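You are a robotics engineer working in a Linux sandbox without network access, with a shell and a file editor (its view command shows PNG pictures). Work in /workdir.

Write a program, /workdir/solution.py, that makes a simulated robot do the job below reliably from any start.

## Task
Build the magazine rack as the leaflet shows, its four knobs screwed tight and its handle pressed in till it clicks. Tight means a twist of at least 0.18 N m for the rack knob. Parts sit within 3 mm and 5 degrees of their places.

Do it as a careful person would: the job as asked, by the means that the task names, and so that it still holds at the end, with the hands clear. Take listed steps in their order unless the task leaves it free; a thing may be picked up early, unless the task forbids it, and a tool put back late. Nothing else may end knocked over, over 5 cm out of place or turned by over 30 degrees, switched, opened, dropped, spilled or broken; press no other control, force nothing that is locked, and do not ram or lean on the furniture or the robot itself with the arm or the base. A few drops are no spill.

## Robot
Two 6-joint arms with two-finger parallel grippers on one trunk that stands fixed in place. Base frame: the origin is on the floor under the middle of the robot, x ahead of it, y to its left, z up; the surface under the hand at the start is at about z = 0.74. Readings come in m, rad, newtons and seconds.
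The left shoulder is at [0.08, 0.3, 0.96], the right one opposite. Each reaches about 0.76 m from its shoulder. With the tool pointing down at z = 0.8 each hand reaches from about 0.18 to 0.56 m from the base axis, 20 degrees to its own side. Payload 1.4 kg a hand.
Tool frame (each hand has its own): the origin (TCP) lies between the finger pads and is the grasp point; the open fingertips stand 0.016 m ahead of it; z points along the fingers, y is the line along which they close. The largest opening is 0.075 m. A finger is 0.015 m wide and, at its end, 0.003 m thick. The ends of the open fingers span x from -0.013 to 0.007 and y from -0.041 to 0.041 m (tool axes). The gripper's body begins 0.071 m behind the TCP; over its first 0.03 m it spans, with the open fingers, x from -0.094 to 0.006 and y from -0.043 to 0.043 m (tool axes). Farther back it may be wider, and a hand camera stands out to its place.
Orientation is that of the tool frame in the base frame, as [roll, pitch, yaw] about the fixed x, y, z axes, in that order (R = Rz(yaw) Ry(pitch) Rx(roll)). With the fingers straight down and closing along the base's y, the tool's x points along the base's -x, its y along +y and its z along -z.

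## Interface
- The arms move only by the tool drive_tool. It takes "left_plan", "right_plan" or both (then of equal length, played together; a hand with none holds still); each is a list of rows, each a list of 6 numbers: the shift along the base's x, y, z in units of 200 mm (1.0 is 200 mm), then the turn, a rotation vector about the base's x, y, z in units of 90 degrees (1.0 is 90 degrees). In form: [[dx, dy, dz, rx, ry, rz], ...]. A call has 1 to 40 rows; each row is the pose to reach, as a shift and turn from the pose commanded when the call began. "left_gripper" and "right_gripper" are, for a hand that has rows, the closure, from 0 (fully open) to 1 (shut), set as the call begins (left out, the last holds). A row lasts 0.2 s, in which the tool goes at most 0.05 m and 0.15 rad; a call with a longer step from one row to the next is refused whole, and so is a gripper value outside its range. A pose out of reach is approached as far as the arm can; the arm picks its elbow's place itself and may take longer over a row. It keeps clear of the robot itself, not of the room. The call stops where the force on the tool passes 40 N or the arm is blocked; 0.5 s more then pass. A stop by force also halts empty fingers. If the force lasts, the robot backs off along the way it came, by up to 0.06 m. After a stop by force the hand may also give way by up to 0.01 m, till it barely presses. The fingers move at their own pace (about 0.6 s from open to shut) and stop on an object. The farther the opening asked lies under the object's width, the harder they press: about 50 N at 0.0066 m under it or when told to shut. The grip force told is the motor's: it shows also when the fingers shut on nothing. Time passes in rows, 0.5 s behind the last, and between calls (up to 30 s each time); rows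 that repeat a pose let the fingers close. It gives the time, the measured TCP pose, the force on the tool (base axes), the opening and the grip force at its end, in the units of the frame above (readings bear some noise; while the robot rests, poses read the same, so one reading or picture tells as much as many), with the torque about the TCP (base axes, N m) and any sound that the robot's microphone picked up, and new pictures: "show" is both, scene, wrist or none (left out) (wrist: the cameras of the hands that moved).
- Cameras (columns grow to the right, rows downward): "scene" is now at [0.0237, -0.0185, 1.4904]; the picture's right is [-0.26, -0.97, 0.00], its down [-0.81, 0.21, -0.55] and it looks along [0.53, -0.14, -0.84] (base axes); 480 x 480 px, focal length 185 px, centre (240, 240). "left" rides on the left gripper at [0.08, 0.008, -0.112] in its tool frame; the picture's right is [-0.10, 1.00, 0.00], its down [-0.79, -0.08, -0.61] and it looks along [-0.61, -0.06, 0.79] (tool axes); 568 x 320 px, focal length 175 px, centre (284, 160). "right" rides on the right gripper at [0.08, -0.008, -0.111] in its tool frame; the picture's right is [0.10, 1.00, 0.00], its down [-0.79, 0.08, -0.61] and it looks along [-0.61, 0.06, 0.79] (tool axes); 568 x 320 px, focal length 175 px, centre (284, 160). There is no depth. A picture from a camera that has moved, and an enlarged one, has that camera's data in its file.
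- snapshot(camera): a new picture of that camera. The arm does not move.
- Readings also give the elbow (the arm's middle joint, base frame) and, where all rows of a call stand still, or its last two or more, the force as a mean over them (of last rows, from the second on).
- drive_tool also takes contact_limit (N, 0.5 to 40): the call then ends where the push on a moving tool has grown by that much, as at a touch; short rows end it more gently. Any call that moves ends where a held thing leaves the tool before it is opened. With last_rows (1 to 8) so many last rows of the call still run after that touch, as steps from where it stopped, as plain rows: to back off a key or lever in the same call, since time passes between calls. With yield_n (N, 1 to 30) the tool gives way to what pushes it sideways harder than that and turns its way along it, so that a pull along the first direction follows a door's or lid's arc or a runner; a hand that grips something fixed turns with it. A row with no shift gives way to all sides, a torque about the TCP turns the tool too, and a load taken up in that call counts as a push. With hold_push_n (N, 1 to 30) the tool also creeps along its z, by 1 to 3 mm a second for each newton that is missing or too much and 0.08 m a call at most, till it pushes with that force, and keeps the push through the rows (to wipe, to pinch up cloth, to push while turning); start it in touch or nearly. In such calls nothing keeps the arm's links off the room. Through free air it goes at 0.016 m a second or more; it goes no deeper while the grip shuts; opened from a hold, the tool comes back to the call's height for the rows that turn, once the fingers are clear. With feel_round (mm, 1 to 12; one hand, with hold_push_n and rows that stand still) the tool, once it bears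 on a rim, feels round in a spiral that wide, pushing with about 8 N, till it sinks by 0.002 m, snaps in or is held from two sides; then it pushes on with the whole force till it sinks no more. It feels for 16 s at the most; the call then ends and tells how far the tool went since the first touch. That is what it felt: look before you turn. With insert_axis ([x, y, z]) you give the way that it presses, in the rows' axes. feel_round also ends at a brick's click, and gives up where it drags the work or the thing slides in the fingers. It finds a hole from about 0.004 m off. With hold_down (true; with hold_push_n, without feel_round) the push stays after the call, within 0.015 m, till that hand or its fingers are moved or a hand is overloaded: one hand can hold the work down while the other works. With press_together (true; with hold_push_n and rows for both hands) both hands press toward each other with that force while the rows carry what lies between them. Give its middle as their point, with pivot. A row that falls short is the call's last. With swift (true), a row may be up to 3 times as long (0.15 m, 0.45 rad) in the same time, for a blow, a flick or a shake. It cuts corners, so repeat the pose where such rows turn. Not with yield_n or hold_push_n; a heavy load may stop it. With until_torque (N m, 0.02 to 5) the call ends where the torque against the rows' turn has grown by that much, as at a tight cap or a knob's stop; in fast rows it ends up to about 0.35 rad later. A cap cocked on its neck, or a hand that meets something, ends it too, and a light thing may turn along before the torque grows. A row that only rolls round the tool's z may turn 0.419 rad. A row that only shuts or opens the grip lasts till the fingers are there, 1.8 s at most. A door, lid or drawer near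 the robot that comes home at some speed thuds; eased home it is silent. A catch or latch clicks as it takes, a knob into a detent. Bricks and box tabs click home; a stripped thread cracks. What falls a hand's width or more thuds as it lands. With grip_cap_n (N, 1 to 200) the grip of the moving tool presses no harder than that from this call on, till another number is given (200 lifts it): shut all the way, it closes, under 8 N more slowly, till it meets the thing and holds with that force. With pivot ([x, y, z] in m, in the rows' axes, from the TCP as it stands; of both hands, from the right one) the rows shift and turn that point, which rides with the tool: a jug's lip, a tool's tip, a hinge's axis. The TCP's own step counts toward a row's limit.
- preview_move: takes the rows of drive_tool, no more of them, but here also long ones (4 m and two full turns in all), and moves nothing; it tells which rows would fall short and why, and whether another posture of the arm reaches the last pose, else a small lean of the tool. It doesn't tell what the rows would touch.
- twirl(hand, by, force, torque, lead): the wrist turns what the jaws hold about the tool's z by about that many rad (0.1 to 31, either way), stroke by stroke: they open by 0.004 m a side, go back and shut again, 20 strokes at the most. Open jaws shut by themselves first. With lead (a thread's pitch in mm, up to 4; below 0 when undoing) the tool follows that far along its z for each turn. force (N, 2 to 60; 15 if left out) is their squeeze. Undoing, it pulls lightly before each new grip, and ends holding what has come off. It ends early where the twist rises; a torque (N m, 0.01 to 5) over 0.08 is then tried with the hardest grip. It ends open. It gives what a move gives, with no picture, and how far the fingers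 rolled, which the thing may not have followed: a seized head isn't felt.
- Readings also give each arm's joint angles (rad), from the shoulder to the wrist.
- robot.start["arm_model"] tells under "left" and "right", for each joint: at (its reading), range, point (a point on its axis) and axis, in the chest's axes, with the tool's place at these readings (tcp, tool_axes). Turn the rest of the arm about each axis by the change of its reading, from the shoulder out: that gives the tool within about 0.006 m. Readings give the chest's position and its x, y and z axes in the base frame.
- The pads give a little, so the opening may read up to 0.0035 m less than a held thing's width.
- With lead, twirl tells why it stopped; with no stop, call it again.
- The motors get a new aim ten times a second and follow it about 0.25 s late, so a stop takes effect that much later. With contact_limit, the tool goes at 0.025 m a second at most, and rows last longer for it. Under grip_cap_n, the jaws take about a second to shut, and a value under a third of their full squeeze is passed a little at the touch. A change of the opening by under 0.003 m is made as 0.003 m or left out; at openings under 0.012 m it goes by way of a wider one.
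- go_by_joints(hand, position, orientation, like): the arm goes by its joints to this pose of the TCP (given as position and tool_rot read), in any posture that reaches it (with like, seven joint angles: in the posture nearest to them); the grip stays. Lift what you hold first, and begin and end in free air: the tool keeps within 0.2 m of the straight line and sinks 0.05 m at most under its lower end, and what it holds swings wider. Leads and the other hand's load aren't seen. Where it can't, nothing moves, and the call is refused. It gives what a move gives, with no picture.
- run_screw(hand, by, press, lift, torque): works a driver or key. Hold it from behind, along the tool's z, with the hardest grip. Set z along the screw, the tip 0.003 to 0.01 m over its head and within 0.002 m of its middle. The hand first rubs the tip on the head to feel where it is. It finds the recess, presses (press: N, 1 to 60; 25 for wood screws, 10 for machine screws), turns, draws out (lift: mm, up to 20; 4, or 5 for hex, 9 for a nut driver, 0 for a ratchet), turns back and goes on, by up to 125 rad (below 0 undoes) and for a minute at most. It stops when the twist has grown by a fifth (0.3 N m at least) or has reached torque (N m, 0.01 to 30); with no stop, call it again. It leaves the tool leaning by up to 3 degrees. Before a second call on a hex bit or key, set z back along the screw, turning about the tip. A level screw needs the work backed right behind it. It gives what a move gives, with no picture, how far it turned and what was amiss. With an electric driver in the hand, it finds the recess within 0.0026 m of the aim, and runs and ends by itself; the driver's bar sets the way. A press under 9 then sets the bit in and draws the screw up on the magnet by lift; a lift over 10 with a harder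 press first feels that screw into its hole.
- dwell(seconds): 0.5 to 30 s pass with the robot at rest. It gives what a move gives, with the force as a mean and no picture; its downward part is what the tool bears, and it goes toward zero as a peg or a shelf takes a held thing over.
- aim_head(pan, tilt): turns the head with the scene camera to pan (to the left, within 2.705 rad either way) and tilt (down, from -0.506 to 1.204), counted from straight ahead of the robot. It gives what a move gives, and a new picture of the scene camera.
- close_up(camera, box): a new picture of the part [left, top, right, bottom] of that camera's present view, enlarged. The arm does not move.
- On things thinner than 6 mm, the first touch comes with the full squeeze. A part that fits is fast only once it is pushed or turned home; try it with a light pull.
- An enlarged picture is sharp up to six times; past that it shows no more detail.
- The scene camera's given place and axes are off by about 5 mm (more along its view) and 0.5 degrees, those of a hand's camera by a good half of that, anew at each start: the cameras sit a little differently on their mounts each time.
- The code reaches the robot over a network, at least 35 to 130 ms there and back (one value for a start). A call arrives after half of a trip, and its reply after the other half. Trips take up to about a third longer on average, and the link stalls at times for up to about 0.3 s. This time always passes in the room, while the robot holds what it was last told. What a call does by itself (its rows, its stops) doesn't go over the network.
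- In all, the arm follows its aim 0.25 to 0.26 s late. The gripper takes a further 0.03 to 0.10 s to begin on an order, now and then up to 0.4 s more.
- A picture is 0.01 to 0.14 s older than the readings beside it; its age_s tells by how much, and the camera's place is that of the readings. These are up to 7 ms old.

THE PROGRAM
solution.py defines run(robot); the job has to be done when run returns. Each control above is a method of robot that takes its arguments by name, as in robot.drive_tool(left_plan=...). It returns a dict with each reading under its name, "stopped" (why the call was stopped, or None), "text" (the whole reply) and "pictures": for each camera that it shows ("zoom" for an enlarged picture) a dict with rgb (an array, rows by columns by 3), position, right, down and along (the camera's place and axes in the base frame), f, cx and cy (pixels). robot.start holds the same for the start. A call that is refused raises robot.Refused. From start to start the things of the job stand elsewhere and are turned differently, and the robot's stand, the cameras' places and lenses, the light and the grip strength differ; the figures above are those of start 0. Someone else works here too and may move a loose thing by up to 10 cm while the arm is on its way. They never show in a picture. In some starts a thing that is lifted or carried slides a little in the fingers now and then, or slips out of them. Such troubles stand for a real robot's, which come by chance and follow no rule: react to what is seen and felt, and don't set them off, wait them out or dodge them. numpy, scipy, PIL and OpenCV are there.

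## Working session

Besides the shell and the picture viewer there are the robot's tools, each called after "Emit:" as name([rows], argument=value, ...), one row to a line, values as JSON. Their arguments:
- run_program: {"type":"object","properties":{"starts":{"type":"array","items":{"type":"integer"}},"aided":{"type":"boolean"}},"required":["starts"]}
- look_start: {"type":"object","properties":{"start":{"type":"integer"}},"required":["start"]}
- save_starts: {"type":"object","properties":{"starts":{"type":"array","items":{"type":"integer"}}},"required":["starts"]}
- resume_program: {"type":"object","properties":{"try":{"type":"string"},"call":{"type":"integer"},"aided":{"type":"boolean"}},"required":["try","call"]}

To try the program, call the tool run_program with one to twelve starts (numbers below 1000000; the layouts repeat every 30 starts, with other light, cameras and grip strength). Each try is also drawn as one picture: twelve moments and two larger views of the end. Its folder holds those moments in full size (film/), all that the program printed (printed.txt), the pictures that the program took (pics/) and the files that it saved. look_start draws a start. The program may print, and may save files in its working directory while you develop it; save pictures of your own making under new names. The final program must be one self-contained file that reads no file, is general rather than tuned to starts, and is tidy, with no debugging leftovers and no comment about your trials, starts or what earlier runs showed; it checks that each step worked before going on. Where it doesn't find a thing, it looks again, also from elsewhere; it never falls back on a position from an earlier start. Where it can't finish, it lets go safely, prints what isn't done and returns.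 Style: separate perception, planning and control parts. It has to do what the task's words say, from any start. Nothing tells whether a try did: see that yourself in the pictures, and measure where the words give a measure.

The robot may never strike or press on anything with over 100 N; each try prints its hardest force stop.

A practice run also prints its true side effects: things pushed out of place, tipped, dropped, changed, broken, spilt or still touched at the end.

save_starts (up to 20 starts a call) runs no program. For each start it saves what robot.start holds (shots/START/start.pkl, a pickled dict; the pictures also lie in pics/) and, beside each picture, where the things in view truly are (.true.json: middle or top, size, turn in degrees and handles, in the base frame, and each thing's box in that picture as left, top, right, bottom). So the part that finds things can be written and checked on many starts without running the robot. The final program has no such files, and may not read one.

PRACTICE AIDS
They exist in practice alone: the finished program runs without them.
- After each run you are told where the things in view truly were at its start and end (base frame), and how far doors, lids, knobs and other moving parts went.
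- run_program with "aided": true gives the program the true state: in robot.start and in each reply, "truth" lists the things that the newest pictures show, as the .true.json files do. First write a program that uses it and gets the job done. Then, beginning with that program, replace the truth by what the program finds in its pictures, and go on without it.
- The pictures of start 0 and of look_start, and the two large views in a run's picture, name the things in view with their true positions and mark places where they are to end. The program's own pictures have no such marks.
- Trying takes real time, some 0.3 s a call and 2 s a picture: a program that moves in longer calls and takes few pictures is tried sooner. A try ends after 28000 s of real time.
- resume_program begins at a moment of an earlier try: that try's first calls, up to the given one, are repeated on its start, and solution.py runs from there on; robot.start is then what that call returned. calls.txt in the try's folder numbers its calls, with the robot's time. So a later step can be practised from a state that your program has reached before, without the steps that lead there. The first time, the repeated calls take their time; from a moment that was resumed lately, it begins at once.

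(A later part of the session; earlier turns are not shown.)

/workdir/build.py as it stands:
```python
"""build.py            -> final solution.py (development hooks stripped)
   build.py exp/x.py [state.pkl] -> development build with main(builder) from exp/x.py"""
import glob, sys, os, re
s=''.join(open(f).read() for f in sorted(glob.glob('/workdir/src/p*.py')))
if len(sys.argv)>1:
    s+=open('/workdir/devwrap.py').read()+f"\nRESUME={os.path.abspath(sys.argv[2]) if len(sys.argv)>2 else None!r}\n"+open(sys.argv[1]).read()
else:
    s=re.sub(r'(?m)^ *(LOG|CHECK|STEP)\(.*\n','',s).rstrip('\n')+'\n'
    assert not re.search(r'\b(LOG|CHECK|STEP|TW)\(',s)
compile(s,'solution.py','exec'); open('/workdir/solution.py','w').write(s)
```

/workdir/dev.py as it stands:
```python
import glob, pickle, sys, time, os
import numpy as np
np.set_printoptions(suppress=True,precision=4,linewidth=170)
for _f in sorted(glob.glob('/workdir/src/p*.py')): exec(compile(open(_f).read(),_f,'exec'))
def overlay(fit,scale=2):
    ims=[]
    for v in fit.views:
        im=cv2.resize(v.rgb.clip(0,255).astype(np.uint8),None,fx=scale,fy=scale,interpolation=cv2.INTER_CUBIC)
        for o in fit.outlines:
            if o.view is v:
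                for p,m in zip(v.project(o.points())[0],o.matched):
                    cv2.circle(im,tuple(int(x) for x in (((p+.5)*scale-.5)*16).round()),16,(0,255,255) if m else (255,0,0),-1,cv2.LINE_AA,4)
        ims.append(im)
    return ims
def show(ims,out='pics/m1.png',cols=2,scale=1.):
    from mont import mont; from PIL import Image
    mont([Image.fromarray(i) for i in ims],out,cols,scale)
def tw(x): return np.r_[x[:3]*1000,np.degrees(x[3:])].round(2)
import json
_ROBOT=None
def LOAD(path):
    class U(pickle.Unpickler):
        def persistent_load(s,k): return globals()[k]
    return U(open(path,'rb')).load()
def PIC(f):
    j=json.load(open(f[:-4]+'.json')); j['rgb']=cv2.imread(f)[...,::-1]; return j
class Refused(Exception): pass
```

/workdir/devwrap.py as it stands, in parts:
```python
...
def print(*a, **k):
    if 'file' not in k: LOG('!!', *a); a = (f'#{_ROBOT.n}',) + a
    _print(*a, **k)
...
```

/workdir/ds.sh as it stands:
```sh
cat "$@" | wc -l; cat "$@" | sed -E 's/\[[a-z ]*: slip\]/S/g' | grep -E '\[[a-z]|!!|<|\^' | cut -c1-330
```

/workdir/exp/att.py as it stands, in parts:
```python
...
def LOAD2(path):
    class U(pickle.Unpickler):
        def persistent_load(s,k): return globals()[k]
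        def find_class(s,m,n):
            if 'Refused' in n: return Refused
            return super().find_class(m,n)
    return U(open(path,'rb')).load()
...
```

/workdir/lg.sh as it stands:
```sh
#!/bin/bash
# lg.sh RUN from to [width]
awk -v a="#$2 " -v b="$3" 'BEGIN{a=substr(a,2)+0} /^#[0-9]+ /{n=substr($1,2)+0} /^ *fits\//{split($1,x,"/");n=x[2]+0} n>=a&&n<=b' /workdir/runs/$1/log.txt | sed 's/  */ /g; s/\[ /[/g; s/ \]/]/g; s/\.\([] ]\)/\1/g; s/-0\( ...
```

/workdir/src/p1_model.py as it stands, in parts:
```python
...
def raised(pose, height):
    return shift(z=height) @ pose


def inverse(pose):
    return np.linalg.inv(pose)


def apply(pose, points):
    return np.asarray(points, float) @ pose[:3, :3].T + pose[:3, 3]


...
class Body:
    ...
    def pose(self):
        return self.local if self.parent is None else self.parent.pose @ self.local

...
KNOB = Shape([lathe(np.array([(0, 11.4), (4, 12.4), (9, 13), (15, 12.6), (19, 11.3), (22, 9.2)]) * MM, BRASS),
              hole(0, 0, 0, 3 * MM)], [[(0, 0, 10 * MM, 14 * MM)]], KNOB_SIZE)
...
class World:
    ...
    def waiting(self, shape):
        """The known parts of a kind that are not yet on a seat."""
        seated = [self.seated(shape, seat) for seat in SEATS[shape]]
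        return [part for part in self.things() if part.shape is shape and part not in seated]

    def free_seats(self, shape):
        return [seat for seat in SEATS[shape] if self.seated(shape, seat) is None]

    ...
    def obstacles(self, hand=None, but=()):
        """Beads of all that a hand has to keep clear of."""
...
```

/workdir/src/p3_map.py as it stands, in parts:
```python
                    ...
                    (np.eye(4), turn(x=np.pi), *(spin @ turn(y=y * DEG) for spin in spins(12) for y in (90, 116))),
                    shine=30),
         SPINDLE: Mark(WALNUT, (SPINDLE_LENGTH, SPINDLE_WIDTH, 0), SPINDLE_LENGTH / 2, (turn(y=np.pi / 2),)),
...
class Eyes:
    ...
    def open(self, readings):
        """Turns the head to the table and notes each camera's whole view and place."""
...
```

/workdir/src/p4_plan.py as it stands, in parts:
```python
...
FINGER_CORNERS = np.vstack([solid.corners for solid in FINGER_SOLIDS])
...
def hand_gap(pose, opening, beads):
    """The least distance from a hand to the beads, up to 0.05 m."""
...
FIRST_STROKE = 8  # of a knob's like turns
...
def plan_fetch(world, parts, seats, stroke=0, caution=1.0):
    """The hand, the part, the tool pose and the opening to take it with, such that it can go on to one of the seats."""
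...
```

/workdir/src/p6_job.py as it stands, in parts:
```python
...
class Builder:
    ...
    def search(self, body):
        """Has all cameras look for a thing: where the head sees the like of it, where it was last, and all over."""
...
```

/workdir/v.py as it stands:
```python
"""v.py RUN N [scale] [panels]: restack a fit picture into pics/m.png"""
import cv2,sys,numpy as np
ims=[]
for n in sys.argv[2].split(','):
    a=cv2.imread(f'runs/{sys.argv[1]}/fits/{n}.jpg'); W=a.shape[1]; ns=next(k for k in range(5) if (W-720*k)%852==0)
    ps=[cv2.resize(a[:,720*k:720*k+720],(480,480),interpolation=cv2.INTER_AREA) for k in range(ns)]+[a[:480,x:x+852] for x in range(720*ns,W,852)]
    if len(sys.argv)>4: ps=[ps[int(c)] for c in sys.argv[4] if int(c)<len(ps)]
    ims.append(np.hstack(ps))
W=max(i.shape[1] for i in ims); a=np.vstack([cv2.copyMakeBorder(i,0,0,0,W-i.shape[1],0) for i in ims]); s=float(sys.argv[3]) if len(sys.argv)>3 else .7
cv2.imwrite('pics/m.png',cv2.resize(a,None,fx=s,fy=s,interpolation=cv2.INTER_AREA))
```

```bash
cd /workdir; sed -i 's/shine=30/shine=40/' src/p3_map.py; ./py build.py exp/inj.py; (nohup ./py exp/dry.py 0 40 > /tmp/d2.txt 2>&1 &)
```

```text
(no output)
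```

Emit:
run_program(starts=[120,122,127,130,134,123,132,137], aided=true)

```text
start 120: the program ran to its end; ended at 1144 s after 803 calls; force stops 6, the hardest at 44 N; side effects: none; picture: runs/031_start120/film.png
truly, at the start (base frame, m): magazine rack base middle [0.455, -0.1, 0.823], turned -90.0 degrees; spindle middle [0.506, 0.286, 0.817], turned -128.0 degrees; spindle middle [0.476, 0.248, 0.817], turned -128.0 degrees; spindle middle [0.447, 0.211, 0.817], turned -128.0 degrees; spindle middle [0.417, 0.173, 0.817], turned -128.0 degrees; spindle middle [0.553, 0.249, 0.817], turned -128.0 degrees; spindle middle [0.523, 0.211, 0.817], turned -128.0 degrees; spindle middle [0.494, 0.173, 0.817], turned -128.0 degrees; spindle middle [0.464, 0.136, 0.817], turned -128.0 degrees; rack rail middle [0.422, -0.305, 0.75], turned 1.0 degrees; rack rail middle [0.471, -0.379, 0.75], turned 0.0 degrees; rack knob middle [0.304, 0.178, 0.751], turned 12.0 degrees; rack knob middle [0.298, 0.074, 0.751], turned 49.0 degrees; rack knob middle [0.309, -0.1, 0.751], turned 73.0 degrees; rack knob middle [0.619, -0.15, 0.751], turned -166.0 degrees; rack handle middle [0.509, -0.458, 0.861], turned -8.0 degrees
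truly, at the end (base frame, m): magazine rack base middle [0.338, -0.059, 0.823], turned -91.0 degrees; spindle middle [0.279, -0.139, 0.818], turned 134.0 degrees; spindle middle [0.28, -0.085, 0.818], turned -166.0 degrees; spindle middle [0.398, 0.021, 0.818], turned -121.0 degrees; spindle middle [0.396, -0.087, 0.818], turned 134.0 degrees; spindle middle [0.282, 0.022, 0.818], turned 164.0 degrees; spindle middle [0.281, -0.031, 0.818], turned -61.0 degrees; spindle middle [0.397, -0.034, 0.818], turned -61.0 degrees; spindle middle [0.395, -0.142, 0.818], turned -166.0 degrees; rack rail middle [0.397, -0.061, 0.887], turned 89.0 degrees; rack rail middle [0.281, -0.059, 0.887], turned 89.0 degrees; rack knob middle [0.278, -0.193, 0.914], turned -50.0 degrees; rack knob middle [0.399, 0.075, 0.914], turned -39.0 degrees; rack knob middle [0.394, -0.195, 0.914], turned 11.0 degrees; rack knob middle [0.427, -0.178, 0.751], turned 157.0 degrees; rack handle middle [0.509, -0.458, 0.861], turned -8.0 degrees
inject rail 413
inject knob 517
inject knob 592
#741 Trouble while trying to screw a knob tight: the right hand was stopped: stopped in row 3 (right hand): the force on the tool passed its limit at 41 N (the readings are from after the stop); the commanded pose is now the measured one.
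#753 Trouble while trying to screw a knob tight: the right hand was stopped: stopped in row 3 (right hand): the force on the tool passed its limit at 42 N (the readings are from after the stop); the commanded pose is now the measured one.
#764 Trouble while trying to screw a knob tight: the right hand was stopped: stopped in row 3 (right hand): the force on the tool passed its limit at 42 N (the readings are from after the stop); the commanded pose is now the measured one.
#776 Trouble while trying to screw a knob tight: the right hand was stopped: stopped in row 3 (right hand): the force on the tool passed its limit at 44 N (the readings are from after the stop); the commanded pose is now the measured one.
#788 Trouble while trying to screw a knob tight: the right hand was stopped: stopped in row 3 (right hand): the force on the tool passed its limit at 42 N (the readings are from after the stop); the commanded pose is now the measured one.
#800 Trouble while trying to screw a knob tight: the right hand was stopped: stopped in row 3 (right hand): the force on the tool passed its limit at 43 N (the readings are from after the stop); the commanded pose is now the measured one.
#803 Not done: screw a knob tight
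#803 Not done: press in the handle
#803 Not done: check the rack

start 122: the program ran to its end; ended at 708 s after 546 calls; force stops 0; side effects: none; picture: runs/031_start122/film.png
truly, at the start (base frame, m): magazine rack base middle [0.569, 0.012, 0.823], turned -84.0 degrees; spindle middle [0.455, 0.385, 0.817], turned -122.0 degrees; spindle middle [0.429, 0.345, 0.817], turned -122.0 degrees; spindle middle [0.403, 0.304, 0.817], turned -122.0 degrees; spindle middle [0.378, 0.264, 0.817], turned -122.0 degrees; spindle middle [0.505, 0.353, 0.817], turned -122.0 degrees; spindle middle [0.48, 0.313, 0.817], turned -122.0 degrees; spindle middle [0.454, 0.272, 0.817], turned -122.0 degrees; spindle middle [0.428, 0.232, 0.817], turned -122.0 degrees; rack rail middle [0.459, -0.191, 0.75], turned -2.0 degrees; rack rail middle [0.468, -0.271, 0.75], turned -2.0 degrees; rack knob middle [0.422, -0.098, 0.751], turned 84.0 degrees; rack knob middle [0.395, -0.032, 0.751], turned 111.0 degrees; rack knob middle [0.336, 0.058, 0.751], turned -169.0 degrees; rack knob middle [0.369, -0.098, 0.751], turned -89.0 degrees; rack handle middle [0.486, -0.381, 0.861], turned 21.0 degrees
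truly, at the end (base frame, m): magazine rack base middle [0.343, 0.016, 0.823], turned -89.0 degrees; spindle middle [0.287, -0.066, 0.818], turned 122.0 degrees; spindle middle [0.285, -0.013, 0.818], turned -163.0 degrees; spindle middle [0.399, 0.098, 0.818], turned -119.0 degrees; spindle middle [0.401, -0.01, 0.818], turned -44.0 degrees; spindle middle [0.284, 0.041, 0.818], turned -164.0 degrees; spindle middle [0.283, 0.096, 0.818], turned 151.0 degrees; spindle middle [0.4, 0.044, 0.818], turned -59.0 degrees; spindle middle [0.402, -0.064, 0.818], turned -179.0 degrees; rack rail middle [0.401, 0.017, 0.887], turned 91.0 degrees; rack rail middle [0.285, 0.014, 0.887], turned 91.0 degrees; rack knob middle [0.436, -0.045, 0.751], turned -102.0 degrees; rack knob middle [0.345, 0.48, 0.751], turned -132.0 degrees; rack knob middle [0.404, -0.118, 0.914], turned 120.0 degrees; rack knob middle [0.375, 0.419, 0.751], turned 106.0 degrees; rack handle middle [0.486, -0.381, 0.861], turned 21.0 degrees
inject knob 504
#539 Trouble while trying to turn a knob up: a knob lies where it cannot be taken as it should.
#542 Trouble while trying to turn a knob up: a knob lies where it cannot be taken as it should.
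#546 Trouble while trying to turn a knob up: a knob lies where it cannot be taken as it should.
#546 Not done: screw a knob tight (3 times)
#546 Not done: press in the handle
#546 Not done: check the rack

start 127: the program ran to its end; ended at 1210 s after 928 calls; force stops 6, the hardest at 46 N; side effects: none; picture: runs/031_start127/film.png
truly, at the start (base frame, m): magazine rack base middle [0.495, -0.099, 0.823], turned -103.0 degrees; spindle middle [0.405, 0.272, 0.817], turned -59.0 degrees; spindle middle [0.43, 0.231, 0.817], turned -59.0 degrees; spindle middle [0.454, 0.189, 0.817], turned -59.0 degrees; spindle middle [0.479, 0.148, 0.817], turned -59.0 degrees; spindle middle [0.457, 0.303, 0.817], turned -59.0 degrees; spindle middle [0.481, 0.261, 0.817], turned -59.0 degrees; spindle middle [0.506, 0.22, 0.817], turned -59.0 degrees; spindle middle [0.53, 0.179, 0.817], turned -59.0 degrees; rack rail middle [0.55, -0.333, 0.75], turned 1.0 degrees; rack rail middle [0.428, -0.385, 0.75], turned -2.0 degrees; rack knob middle [0.33, 0.076, 0.751], turned -119.0 degrees; rack knob middle [0.297, 0.176, 0.751], turned 47.0 degrees; rack knob middle [0.284, -0.021, 0.751], turned 93.0 degrees; rack knob middle [0.342, -0.023, 0.751], turned -79.0 degrees; rack handle middle [0.534, -0.458, 0.861], turned -5.0 degrees
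truly, at the end (base frame, m): magazine rack base middle [0.332, -0.013, 0.823], turned -92.0 degrees; spindle middle [0.271, -0.092, 0.818], turned -167.0 degrees; spindle middle [0.391, 0.012, 0.818], turned -48.0 degrees; spindle middle [0.389, -0.042, 0.818], turned -47.0 degrees; spindle middle [0.387, -0.096, 0.818], turned -106.0 degrees; spindle middle [0.277, 0.07, 0.818], turned -151.0 degrees; spindle middle [0.275, 0.016, 0.818], turned -47.0 degrees; spindle middle [0.273, -0.038, 0.818], turned -47.0 degrees; spindle middle [0.392, 0.066, 0.818], turned -124.0 degrees; rack rail middle [0.389, -0.015, 0.887], turned 88.0 degrees; rack rail middle [0.274, -0.012, 0.887], turned 88.0 degrees; rack knob middle [0.269, -0.146, 0.914], turned 180.0 degrees; rack knob middle [0.394, 0.12, 0.914], turned 69.0 degrees; rack knob middle [0.419, -0.127, 0.751], turned 21.0 degrees; rack knob middle [0.385, -0.15, 0.914], turned -178.0 degrees; rack handle middle [0.534, -0.458, 0.861], turned -5.0 degrees
inject rail 458
inject knob 564
inject knob 655
#861 Trouble while trying to screw a knob tight: the right hand was stopped: stopped in row 3 (right hand): the force on the tool passed its limit at 46 N (the readings are from after the stop); the commanded pose is now the measured one.
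#874 Trouble while trying to screw a knob tight: the right hand was stopped: stopped in row 3 (right hand): the force on the tool passed its limit at 44 N (the readings are from after the stop); the commanded pose is now the measured one.
#887 Trouble while trying to screw a knob tight: the right hand was stopped: stopped in row 2 (right hand): the force on the tool passed its limit at 45 N (the readings are from after the stop); the commanded pose is now the measured one.
#900 Trouble while trying to screw a knob tight: the right hand was stopped: stopped in row 2 (right hand): the force on the tool passed its limit at 44 N (the readings are from after the stop); the commanded pose is now the measured one.
#913 Trouble while trying to screw a knob tight: the right hand was stopped: stopped in row 2 (right hand): the force on the tool passed its limit at 46 N (the readings are from after the stop); the commanded pose is now the measured one.
#926 Trouble while trying to screw a knob tight: the right hand was stopped: stopped in row 3 (right hand): the force on the tool passed its limit at 46 N (the readings are from after the stop); the commanded pose is now the measured one.
#928 Not done: screw a knob tight
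#928 Not done: press in the handle
#928 Not done: check the rack

start 130: the program ran to its end; ended at 1015 s after 724 calls; force stops 1, the hardest at 40 N; side effects: none; picture: runs/031_start130/film.png
truly, at the start (base frame, m): magazine rack base middle [0.466, 0.05, 0.823], turned -88.0 degrees; spindle middle [0.478, 0.448, 0.817], turned -115.0 degrees; spindle middle [0.458, 0.404, 0.817], turned -115.0 degrees; spindle middle [0.437, 0.361, 0.817], turned -115.0 degrees; spindle middle [0.417, 0.317, 0.817], turned -115.0 degrees; spindle middle [0.492, 0.335, 0.817], turned -115.0 degrees; spindle middle [0.471, 0.292, 0.817], turned -115.0 degrees; rack rail middle [0.474, -0.183, 0.75], turned -180.0 degrees; rack rail middle [0.435, -0.245, 0.75], turned -1.0 degrees; rack knob middle [0.317, 0.346, 0.751], turned -153.0 degrees; rack knob middle [0.328, 0.167, 0.751], turned -83.0 degrees; rack knob middle [0.275, -0.165, 0.751], turned 156.0 degrees; rack knob middle [0.306, 0.084, 0.751], turned 140.0 degrees; rack handle middle [0.546, -0.35, 0.861], turned -16.0 degrees; spindle holder middle [0.475, 0.37, 0.756], turned -115.0 degrees; handle holder middle [0.546, -0.35, 0.763], turned -16.0 degrees
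truly, at the end (base frame, m): magazine rack base middle [0.322, 0.018, 0.823], turned -89.0 degrees; spindle middle [0.265, -0.064, 0.818], turned 121.0 degrees; spindle middle [0.264, -0.01, 0.818], turned -164.0 degrees; spindle middle [0.379, 0.099, 0.818], turned -119.0 degrees; spindle middle [0.38, -0.009, 0.818], turned -44.0 degrees; spindle middle [0.263, 0.098, 0.818], turned 151.0 degrees; spindle middle [0.264, 0.044, 0.818], turned -104.0 degrees; spindle middle [0.38, 0.045, 0.818], turned -59.0 degrees; spindle middle [0.381, -0.063, 0.818], turned -89.0 degrees; rack rail middle [0.38, 0.018, 0.887], turned -89.0 degrees; rack rail middle [0.265, 0.017, 0.887], turned 91.0 degrees; rack knob middle [0.263, 0.152, 0.914], turned 75.0 degrees; rack knob middle [0.379, 0.153, 0.914], turned -68.0 degrees; rack knob middle [0.381, -0.117, 0.914], turned 83.0 degrees; rack knob middle [0.265, -0.118, 0.914], turned 105.0 degrees; rack handle middle [0.546, -0.35, 0.861], turned -16.0 degrees
inject knob 497
inject knob 647

start 134: the program ran to its end; ended at 776 s after 576 calls; force stops 0; side effects: none; picture: runs/031_start134/film.png
truly, at the start (base frame, m): magazine rack base middle [0.525, -0.063, 0.823], turned -94.0 degrees; spindle middle [0.46, 0.359, 0.817], turned -96.0 degrees; spindle middle [0.455, 0.311, 0.817], turned -96.0 degrees; spindle middle [0.45, 0.263, 0.817], turned -96.0 degrees; spindle middle [0.445, 0.215, 0.817], turned -96.0 degrees; spindle middle [0.52, 0.352, 0.817], turned -96.0 degrees; spindle middle [0.515, 0.304, 0.817], turned -96.0 degrees; spindle middle [0.509, 0.257, 0.817], turned -96.0 degrees; spindle middle [0.504, 0.209, 0.817], turned -96.0 degrees; rack rail middle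 [0.466, -0.278, 0.75], turned -2.0 degrees; rack rail middle [0.495, -0.327, 0.75], turned 0.0 degrees; rack knob middle [0.578, 0.133, 0.751], turned -122.0 degrees; rack knob middle [0.38, -0.156, 0.751], turned 93.0 degrees; rack knob middle [0.396, -0.1, 0.751], turned -98.0 degrees; rack knob middle [0.333, -0.211, 0.751], turned 47.0 degrees; rack handle middle [0.507, -0.457, 0.861], turned 34.0 degrees
truly, at the end (base frame, m): magazine rack base middle [0.376, -0.006, 0.823], turned -90.0 degrees; spindle middle [0.318, -0.033, 0.818], turned -104.0 degrees; spindle middle [0.319, -0.087, 0.818], turned -104.0 degrees; spindle middle [0.434, 0.022, 0.818], turned -45.0 degrees; spindle middle [0.434, -0.032, 0.818], turned -59.0 degrees; spindle middle [0.317, 0.075, 0.818], turned 165.0 degrees; spindle middle [0.318, 0.021, 0.818], turned -59.0 degrees; spindle middle [0.434, 0.076, 0.818], turned -120.0 degrees; spindle middle [0.434, -0.086, 0.818], turned -164.0 degrees; rack rail middle [0.435, -0.006, 0.887], turned 90.0 degrees; rack rail middle [0.318, -0.007, 0.887], turned 90.0 degrees; rack knob middle [0.467, -0.098, 0.754], turned 106.0 degrees; rack knob middle [0.388, 0.42, 0.751], turned 97.0 degrees; rack knob middle [0.435, -0.14, 0.914], turned 62.0 degrees; rack handle middle [0.507, -0.457, 0.861], turned 34.0 degrees; handle holder middle [0.507, -0.457, 0.763], turned 34.0 degrees
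inject rail 407
inject knob 527
#567 Trouble while trying to turn a knob up: the knob is no longer where it was.
#572 Trouble while trying to turn a knob up: a knob lies where it cannot be taken as it should.
#574 Trouble while trying to turn a knob up: a knob lies where it cannot be taken as it should.
#576 Trouble while trying to turn a knob up: a knob lies where it cannot be taken as it should.
#576 Not done: screw a knob tight (3 times)
#576 Not done: press in the handle
#576 Not done: check the rack

start 123: the program ran to its end; ended at 1054 s after 803 calls; force stops 0; side effects: none; picture: runs/031_start123/film.png
truly, at the start (base frame, m): magazine rack base middle [0.509, -0.018, 0.823], turned 96.0 degrees; spindle middle [0.465, 0.395, 0.817], turned -65.0 degrees; spindle middle [0.485, 0.351, 0.817], turned -65.0 degrees; spindle middle [0.506, 0.308, 0.817], turned -65.0 degrees; spindle middle [0.527, 0.265, 0.817], turned -65.0 degrees; spindle middle [0.519, 0.421, 0.817], turned -65.0 degrees; spindle middle [0.54, 0.377, 0.817], turned -65.0 degrees; spindle middle [0.56, 0.334, 0.817], turned -65.0 degrees; spindle middle [0.581, 0.291, 0.817], turned -65.0 degrees; rack rail middle [0.495, -0.215, 0.75], turned 0.0 degrees; rack rail middle [0.501, -0.314, 0.75], turned 2.0 degrees; rack knob middle [0.461, 0.183, 0.751], turned -155.0 degrees; rack knob middle [0.321, 0.181, 0.751], turned 29.0 degrees; rack knob middle [0.365, 0.043, 0.751], turned 81.0 degrees; rack knob middle [0.378, -0.058, 0.751], turned -60.0 degrees; rack handle middle [0.436, -0.385, 0.861], turned 2.0 degrees
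truly, at the end (base frame, m): magazine rack base middle [0.378, -0.001, 0.823], turned 90.0 degrees; spindle middle [0.436, 0.08, 0.818], turned -164.0 degrees; spindle middle [0.436, 0.027, 0.818], turned -45.0 degrees; spindle middle [0.436, -0.027, 0.818], turned -45.0 degrees; spindle middle [0.437, -0.082, 0.818], turned -75.0 degrees; spindle middle [0.321, -0.082, 0.818], turned 135.0 degrees; spindle middle [0.321, -0.028, 0.818], turned -90.0 degrees; spindle middle [0.321, 0.026, 0.818], turned -150.0 degrees; spindle middle [0.32, 0.08, 0.818], turned -135.0 degrees; rack rail middle [0.437, 0.0, 0.887], turned 90.0 degrees; rack rail middle [0.321, -0.002, 0.887], turned 90.0 degrees; rack knob middle [0.436, 0.134, 0.914], turned -147.0 degrees; rack knob middle [0.321, -0.136, 0.914], turned -39.0 degrees; rack knob middle [0.32, 0.134, 0.914], turned 162.0 degrees; rack knob middle [0.437, -0.136, 0.914], turned -89.0 degrees; rack handle middle [0.436, -0.385, 0.861], turned 2.0 degrees
inject knob 507
inject knob 609

start 132: the program ran to its end; ended at 679 s after 548 calls; force stops 0; side effects: none; picture: runs/031_start132/film.png
truly, at the start (base frame, m): magazine rack base middle [0.571, -0.061, 0.823], turned -108.0 degrees; spindle middle [0.484, 0.331, 0.817], turned -115.0 degrees; spindle middle [0.464, 0.287, 0.817], turned -115.0 degrees; spindle middle [0.444, 0.244, 0.817], turned -115.0 degrees; spindle middle [0.424, 0.2, 0.817], turned -115.0 degrees; spindle middle [0.539, 0.306, 0.817], turned -115.0 degrees; spindle middle [0.519, 0.262, 0.817], turned -115.0 degrees; spindle middle [0.499, 0.219, 0.817], turned -115.0 degrees; spindle middle [0.479, 0.175, 0.817], turned -115.0 degrees; rack rail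 middle [0.492, -0.264, 0.75], turned 2.0 degrees; rack rail middle [0.533, -0.333, 0.75], turned 1.0 degrees; rack knob middle [0.392, 0.044, 0.751], turned -57.0 degrees; rack knob middle [0.327, 0.002, 0.751], turned 68.0 degrees; rack knob middle [0.316, 0.125, 0.751], turned -82.0 degrees; rack knob middle [0.39, -0.139, 0.751], turned -54.0 degrees; rack handle middle [0.59, -0.421, 0.861], turned 12.0 degrees
truly, at the end (base frame, m): magazine rack base middle [0.377, -0.031, 0.823], turned -89.0 degrees; spindle middle [0.318, -0.004, 0.818], turned -120.0 degrees; spindle middle [0.32, -0.113, 0.818], turned -104.0 degrees; spindle middle [0.434, -0.003, 0.818], turned -44.0 degrees; spindle middle [0.435, -0.058, 0.818], turned -165.0 degrees; spindle middle [0.318, 0.049, 0.818], turned 150.0 degrees; spindle middle [0.319, -0.059, 0.818], turned -59.0 degrees; spindle middle [0.434, 0.051, 0.818], turned -120.0 degrees; spindle middle [0.436, -0.112, 0.818], turned -164.0 degrees; rack rail middle [0.434, -0.03, 0.887], turned 91.0 degrees; rack rail middle [0.319, -0.032, 0.887], turned 91.0 degrees; rack knob middle [0.403, 0.362, 0.751], turned 47.0 degrees; rack knob middle [0.469, -0.067, 0.754], turned 0.0 degrees; rack knob middle [0.404, 0.435, 0.751], turned -36.0 degrees; rack knob middle [0.436, -0.165, 0.914], turned -127.0 degrees; rack handle middle [0.59, -0.421, 0.861], turned 12.0 degrees
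inject knob 506
#542 Trouble while trying to turn a knob up: a knob lies where it cannot be taken as it should.
#545 Trouble while trying to turn a knob up: a knob lies where it cannot be taken as it should.
#548 Trouble while trying to turn a knob up: a knob lies where it cannot be taken as it should.
#548 Not done: screw a knob tight (3 times)
#548 Not done: press in the handle
#548 Not done: check the rack

start 137: the program ran to its end; ended at 978 s after 675 calls; force stops 0; side effects: rack knob on the floor; picture: runs/031_start137/film.png
truly, at the start (base frame, m): magazine rack base middle [0.535, -0.026, 0.823], turned -85.0 degrees; spindle middle [0.491, 0.424, 0.817], turned -113.0 degrees; spindle middle [0.472, 0.38, 0.817], turned -113.0 degrees; spindle middle [0.454, 0.336, 0.817], turned -113.0 degrees; spindle middle [0.435, 0.291, 0.817], turned -113.0 degrees; spindle middle [0.546, 0.4, 0.817], turned -113.0 degrees; spindle middle [0.528, 0.356, 0.817], turned -113.0 degrees; spindle middle [0.509, 0.312, 0.817], turned -113.0 degrees; spindle middle [0.49, 0.268, 0.817], turned -113.0 degrees; rack rail middle [0.504, -0.231, 0.75], turned 3.0 degrees; rack rail middle [0.495, -0.277, 0.75], turned 0.0 degrees; rack knob middle [0.539, 0.204, 0.751], turned 171.0 degrees; rack knob middle [0.343, 0.107, 0.751], turned -15.0 degrees; rack knob middle [0.413, 0.184, 0.751], turned 21.0 degrees; rack knob middle [0.38, -0.099, 0.751], turned -46.0 degrees; rack handle middle [0.443, -0.381, 0.861], turned -8.0 degrees
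truly, at the end (base frame, m): magazine rack base middle [0.375, -0.003, 0.823], turned -90.0 degrees; spindle middle [0.318, -0.084, 0.818], turned 120.0 degrees; spindle middle [0.317, -0.03, 0.818], turned -165.0 degrees; spindle middle [0.434, 0.078, 0.818], turned -120.0 degrees; spindle middle [0.433, -0.03, 0.818], turned -45.0 degrees; spindle middle [0.318, 0.077, 0.818], turned 164.0 degrees; spindle middle [0.318, 0.024, 0.818], turned -105.0 degrees; spindle middle [0.433, 0.024, 0.818], turned -60.0 degrees; spindle middle [0.434, -0.084, 0.818], turned -165.0 degrees; rack rail middle [0.433, -0.003, 0.887], turned 90.0 degrees; rack rail middle [0.318, -0.004, 0.887], turned 90.0 degrees; rack knob middle [0.539, 0.204, 0.751], turned 171.0 degrees; rack knob middle [0.413, 0.184, 0.751], turned 21.0 degrees; rack knob middle [0.433, -0.138, 0.914], turned -105.0 degrees; rack handle middle [0.443, -0.381, 0.861], turned -8.0 degrees; handle holder middle [0.443, -0.381, 0.763], turned -8.0 degrees
inject knob 491
#560 Trouble while trying to find a knob: the knob is nowhere to be seen.
#614 Trouble while trying to find a knob: the knob is nowhere to be seen.
#672 Trouble while trying to find a knob: the knob is nowhere to be seen.
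#675 Not done: screw a knob tight (3 times)
#675 Not done: press in the handle
#675 Not done: check the rack
```

```bash
cd /workdir; sh ds.sh /tmp/d2.txt; ls runs/031_start120/state_7*; ./lg.sh 031_start120 733 741 200; cat > /tmp/t.py <<'E'
NOMAIN=1
exec(open('exp/att.py').read())
f=sorted(glob.glob('runs/031_start120/state_7*'))[-1]
b=LOAD2(f); w=b.world
seat=w.free_seats(KNOB)[0]
h,k,take,op=plan_fetch(w,w.waiting(KNOB),[w.base.pose@seat],FIRST_STROKE)
B=inverse(w.base.pose)
print(op,'knob in base',apply(B,k.place)*1000,'take',(B@take).round(3))
for dz in (0,.01,.02,.025):
    p=raised(take,dz); fc=FINGER_CORNERS+(0,op/2,0)
    print(dz,hand_gap(p,op,w.obstacles(but=[k])))
print((apply(B@take,np.vstack([fc[:4],fc[:4]*(1,-1,1)]))*1000).round())
E
./py /tmp/t.py; ./py v.py 031_start120 740 1.0
```

```text
29
7 87s  knob[ 328 -259]@116 S ^90 ^0 rail[ 428 -374]@0
11 148s  knob[ 326 -106]@0 knob[ 350 -117]@0 knob[ 459 -127]@116 S ^90 ^0 knob[ 391 -583]@0
12 126s  knob[413 217]@0 rail[474 -22]@0 S ^0 knob[412 213]@0
14 105s  rail[ 447 -329]@0 knob[ 334 -178]@90 S ^90 ^0 knob[502 149]@0 knob[532  88]@0
15 79s  knob[ 336 -242]@0 rail[ 480 -441]@0 knob[339 235]@116 S ^90 ^90 ^0
18 119s  knob[324 178]@0 knob[332 502]@0 knob[ 353 -290]@116 S ^0 knob[ 391 -355]@0
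20 62s  knob[ 295 -478]@116 S ^0 knob[ 651 -234]@0 rail[ 443 -287]@0 rail[ 414 -366]@0
24 78s  knob[ 351 -540]@0 knob[321 253]@116 S ^90 ^0 knob[361 313]@0
27 67s  knob[ 341 -472]@116 S ^90 ^0 knob[ 450 -139]@0 knob[ 539 -115]@0 rail[ 441 -359]@0
runs/031_start120/state_732.pkl
#733 1016s L 24r [-197.3 424.4 77.9 -9.2 -21.3 159.7] p[204.1 498.9 1040.6] F[2 2 2.5] T[-0.05, 0.0, -0.06] w41.7 g0 
#734 1016s {right_gripper: 0.5} R 1r [0 0 0 0 0 0] p[500.3 -352.9 1025.5] F[-4.4 1 -2.6] T[0.03, -0.01, 0.01] w37.8 g0 
#735 1021s R 17r [-73.1 174.1 -224 12.2 56.8 -64.3] p[427 -178.6 802.9] F[-1.2 -0.5 1.6] T[0.05, 0.04, 0.02] w37.8 g0 
 fits/737 0.2s [(257, 287), (169, 219)] right hand[-2.1 -0.2 -1.4 0.3 -0.2 -0.1](0, 0) knob[0.1 -0.1 0 0 0 0](22, 22)~0.78
#738 1022s R 4r [-0.5 1.9 -33.3 0.6 -0.1 -0.3] p[426.2 -177.4 779] F[0.8 -7.1 18.6] T[-0.35, -0.12, 0.06] w37.4 g0 
 fits/740 0.2s [(263, 286), (160, 188)] right hand[-1.9 -0.9 -3 0 -0.4 0.2](0, 0) knob[-0.1 -0.2 0 0 0 0](20, 20)~0.79
#741 1024s R 3r [-1.3 2.4 -17.1 -1 -0.6 1.2] p[425.3 -176.5 779.7] F[1.9 -3.7 13.7] T[-0.25, -0.05, 0.04] w37.8 g0 STOP row 3 (right hand): the force on the tool passed its limit at 41 N (the readings
!! Trouble while trying to screw a knob tight: the right hand was stopped: stopped in row 3 (right hand): the force on the tool passed its limit at 41 N (the readings are from after the stop); the comTraceback (most recent call last):
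  File "/tmp/t.py", line 6, in <module>
    h,k,take,op=plan_fetch(w,w.waiting(KNOB),[w.base.pose@seat],FIRST_STROKE)
                ~~~~~~~~~~^^^^^^^^^^^^^^^^^^^^^^^^^^^^^^^^^^^^^^^^^^^^^^^^^^^
  File "/workdir/src/p4_plan.py", line 365, in plan_fetch
    return plan_fetch(world, parts, seats, stroke, LEAST_CAUTION)
  File "/workdir/src/p4_plan.py", line 366, in plan_fetch
    return best_of(options, f"no {parts[0].name} can be brought to its place" if parts else "a part is missing")
  File "/workdir/src/p4_plan.py", line 162, in best_of
    raise NoPlan(complaint)
NoPlan: no knob can be brought to its place
```

View /workdir/pics/m.png

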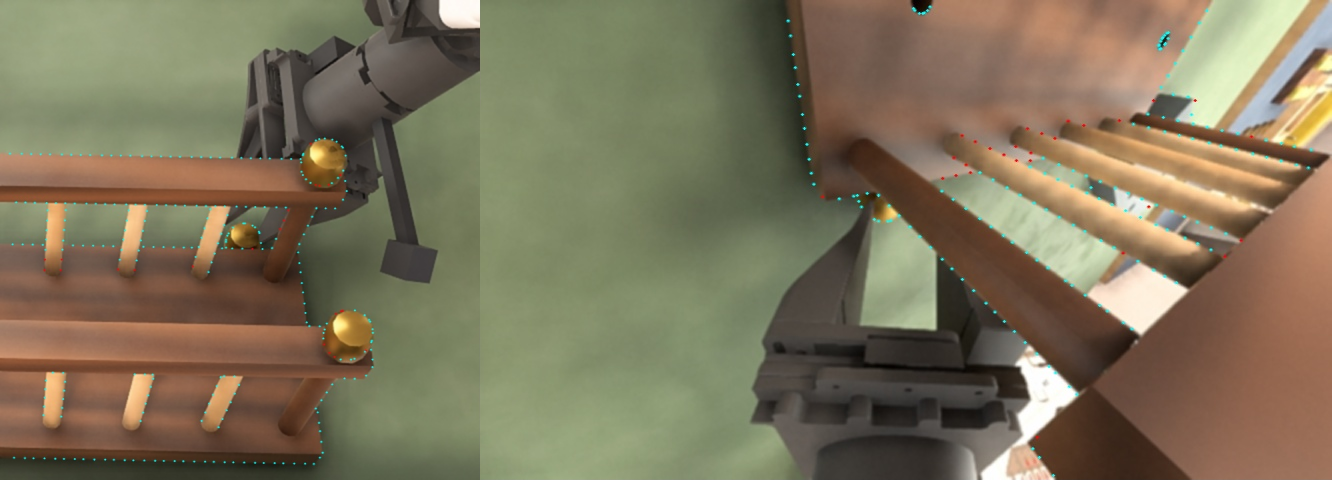

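```bash
cd /workdir; cat > exp/sl.py <<'E'
import re,glob,numpy as np
for f in sorted(glob.glob('runs/0[123]*/log.txt')):
    L=[l for l in open(f) if l.startswith(('#','!!')) or 'truth' in l]
    for i,l in enumerate(L):
        if 'slipped out' in l and l.startswith('!!'):
            g=max(j for j in range(i) if "_gripper': 1.0" in L[j]) if any("_gripper': 1.0" in x for x in L[:i]) else None
            if g is None: continue
            P=lambda l:np.array(re.search(r' p\[([^\]]*)',l)[1].split(),float)
            last=[x for x in L[:i] if x.startswith('#')][-1]
            name=l.split('the ')[-2].split()[0]
            t=[x for x in L[i:] if 'truth '+name in x][:1]
            pos=np.array(re.search(r'at \[([^\]]*)',t[0])[1].split(),float) if t else np.zeros(3)
            print(f[5:-8],name,'moves',sum(x.startswith('#') for x in L[g+1:i]),'dt',int(last.split()[1][:-1])-int(L[g].split()[1][:-1]),'from',P(L[g]).round().astype(int),'hand',(P(last)-P(L[g])).round().astype(int),'lands',(pos-P(L[g]))[:2].round().astype(int),t[0].split('/')[-1].strip() if t else '')
E
./py exp/sl.py
```

```text
017_start6 knob moves 2 dt 8 from [284 181 765] hand [-1  2 42] lands [-284 -181] 
019_start11 knob moves 2 dt 4 from [465 148 758] hand [-87  59  28] lands [ -33 -295] 0
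019_start12 knob moves 2 dt 5 from [393  45 760] hand [-1  1 46] lands [  33 -210] 1
019_start12 knob moves 2 dt 4 from [346 227 760] hand [  7  -3 149] lands [  79 -120] 1
019_start4 rail moves 3 dt 10 from [ 564 -241  758] hand [ 18  91 107] lands [10 46] 0
021_start16 knob moves 2 dt 6 from [ 358 -429  760] hand [-37  46 172] lands [ 78 262] 1
021_start6 knob moves 1 dt 1 from [ 319 -298  760] hand [ 0  1 38] lands [ 62 203] 0
021_start6 knob moves 2 dt 3 from [283 347 759] hand [  3  -3 143] lands [  -7 -168] 1
023_start63 knob moves 1 dt 2 from [453 186 763] hand [-1  0 37] lands [ 4 -4] 0
024_start66 knob moves 1 dt 2 from [ 344 -478  759] hand [-1  0 37] lands [3 4] 0
027_start47 knob moves 5 dt 19 from [ 356 -462  758] hand [14 -8 87] lands [  0 -78] 0
029_start139 rail moves 2 dt 6 from [ 559 -263  759] hand [ 13   1 198] lands [ 18 -47] 180
029_start63 knob moves 1 dt 1 from [319 179 758] hand [ 0  0 36] lands [2 3] 0
030_start122 knob moves 2 dt 8 from [ 421 -102  759] hand [  9   5 139] lands [ 31 -36] 90
030_start122 knob moves 3 dt 13 from [ 367 -101  759] hand [   1 -410  176] lands [  89 -467] 0
030_start122 knob moves 3 dt 15 from [336  52 763] hand [  29 -560  226] lands [  53 -588] 0
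030_start122 knob moves 1 dt 1 from [ 388 -534  761] hand [ 0  0 36] lands [-2 -2] 0
030_start127 knob moves 2 dt 5 from [ 354 -280  759] hand [ 13  21 129] lands [54  7] 0
```

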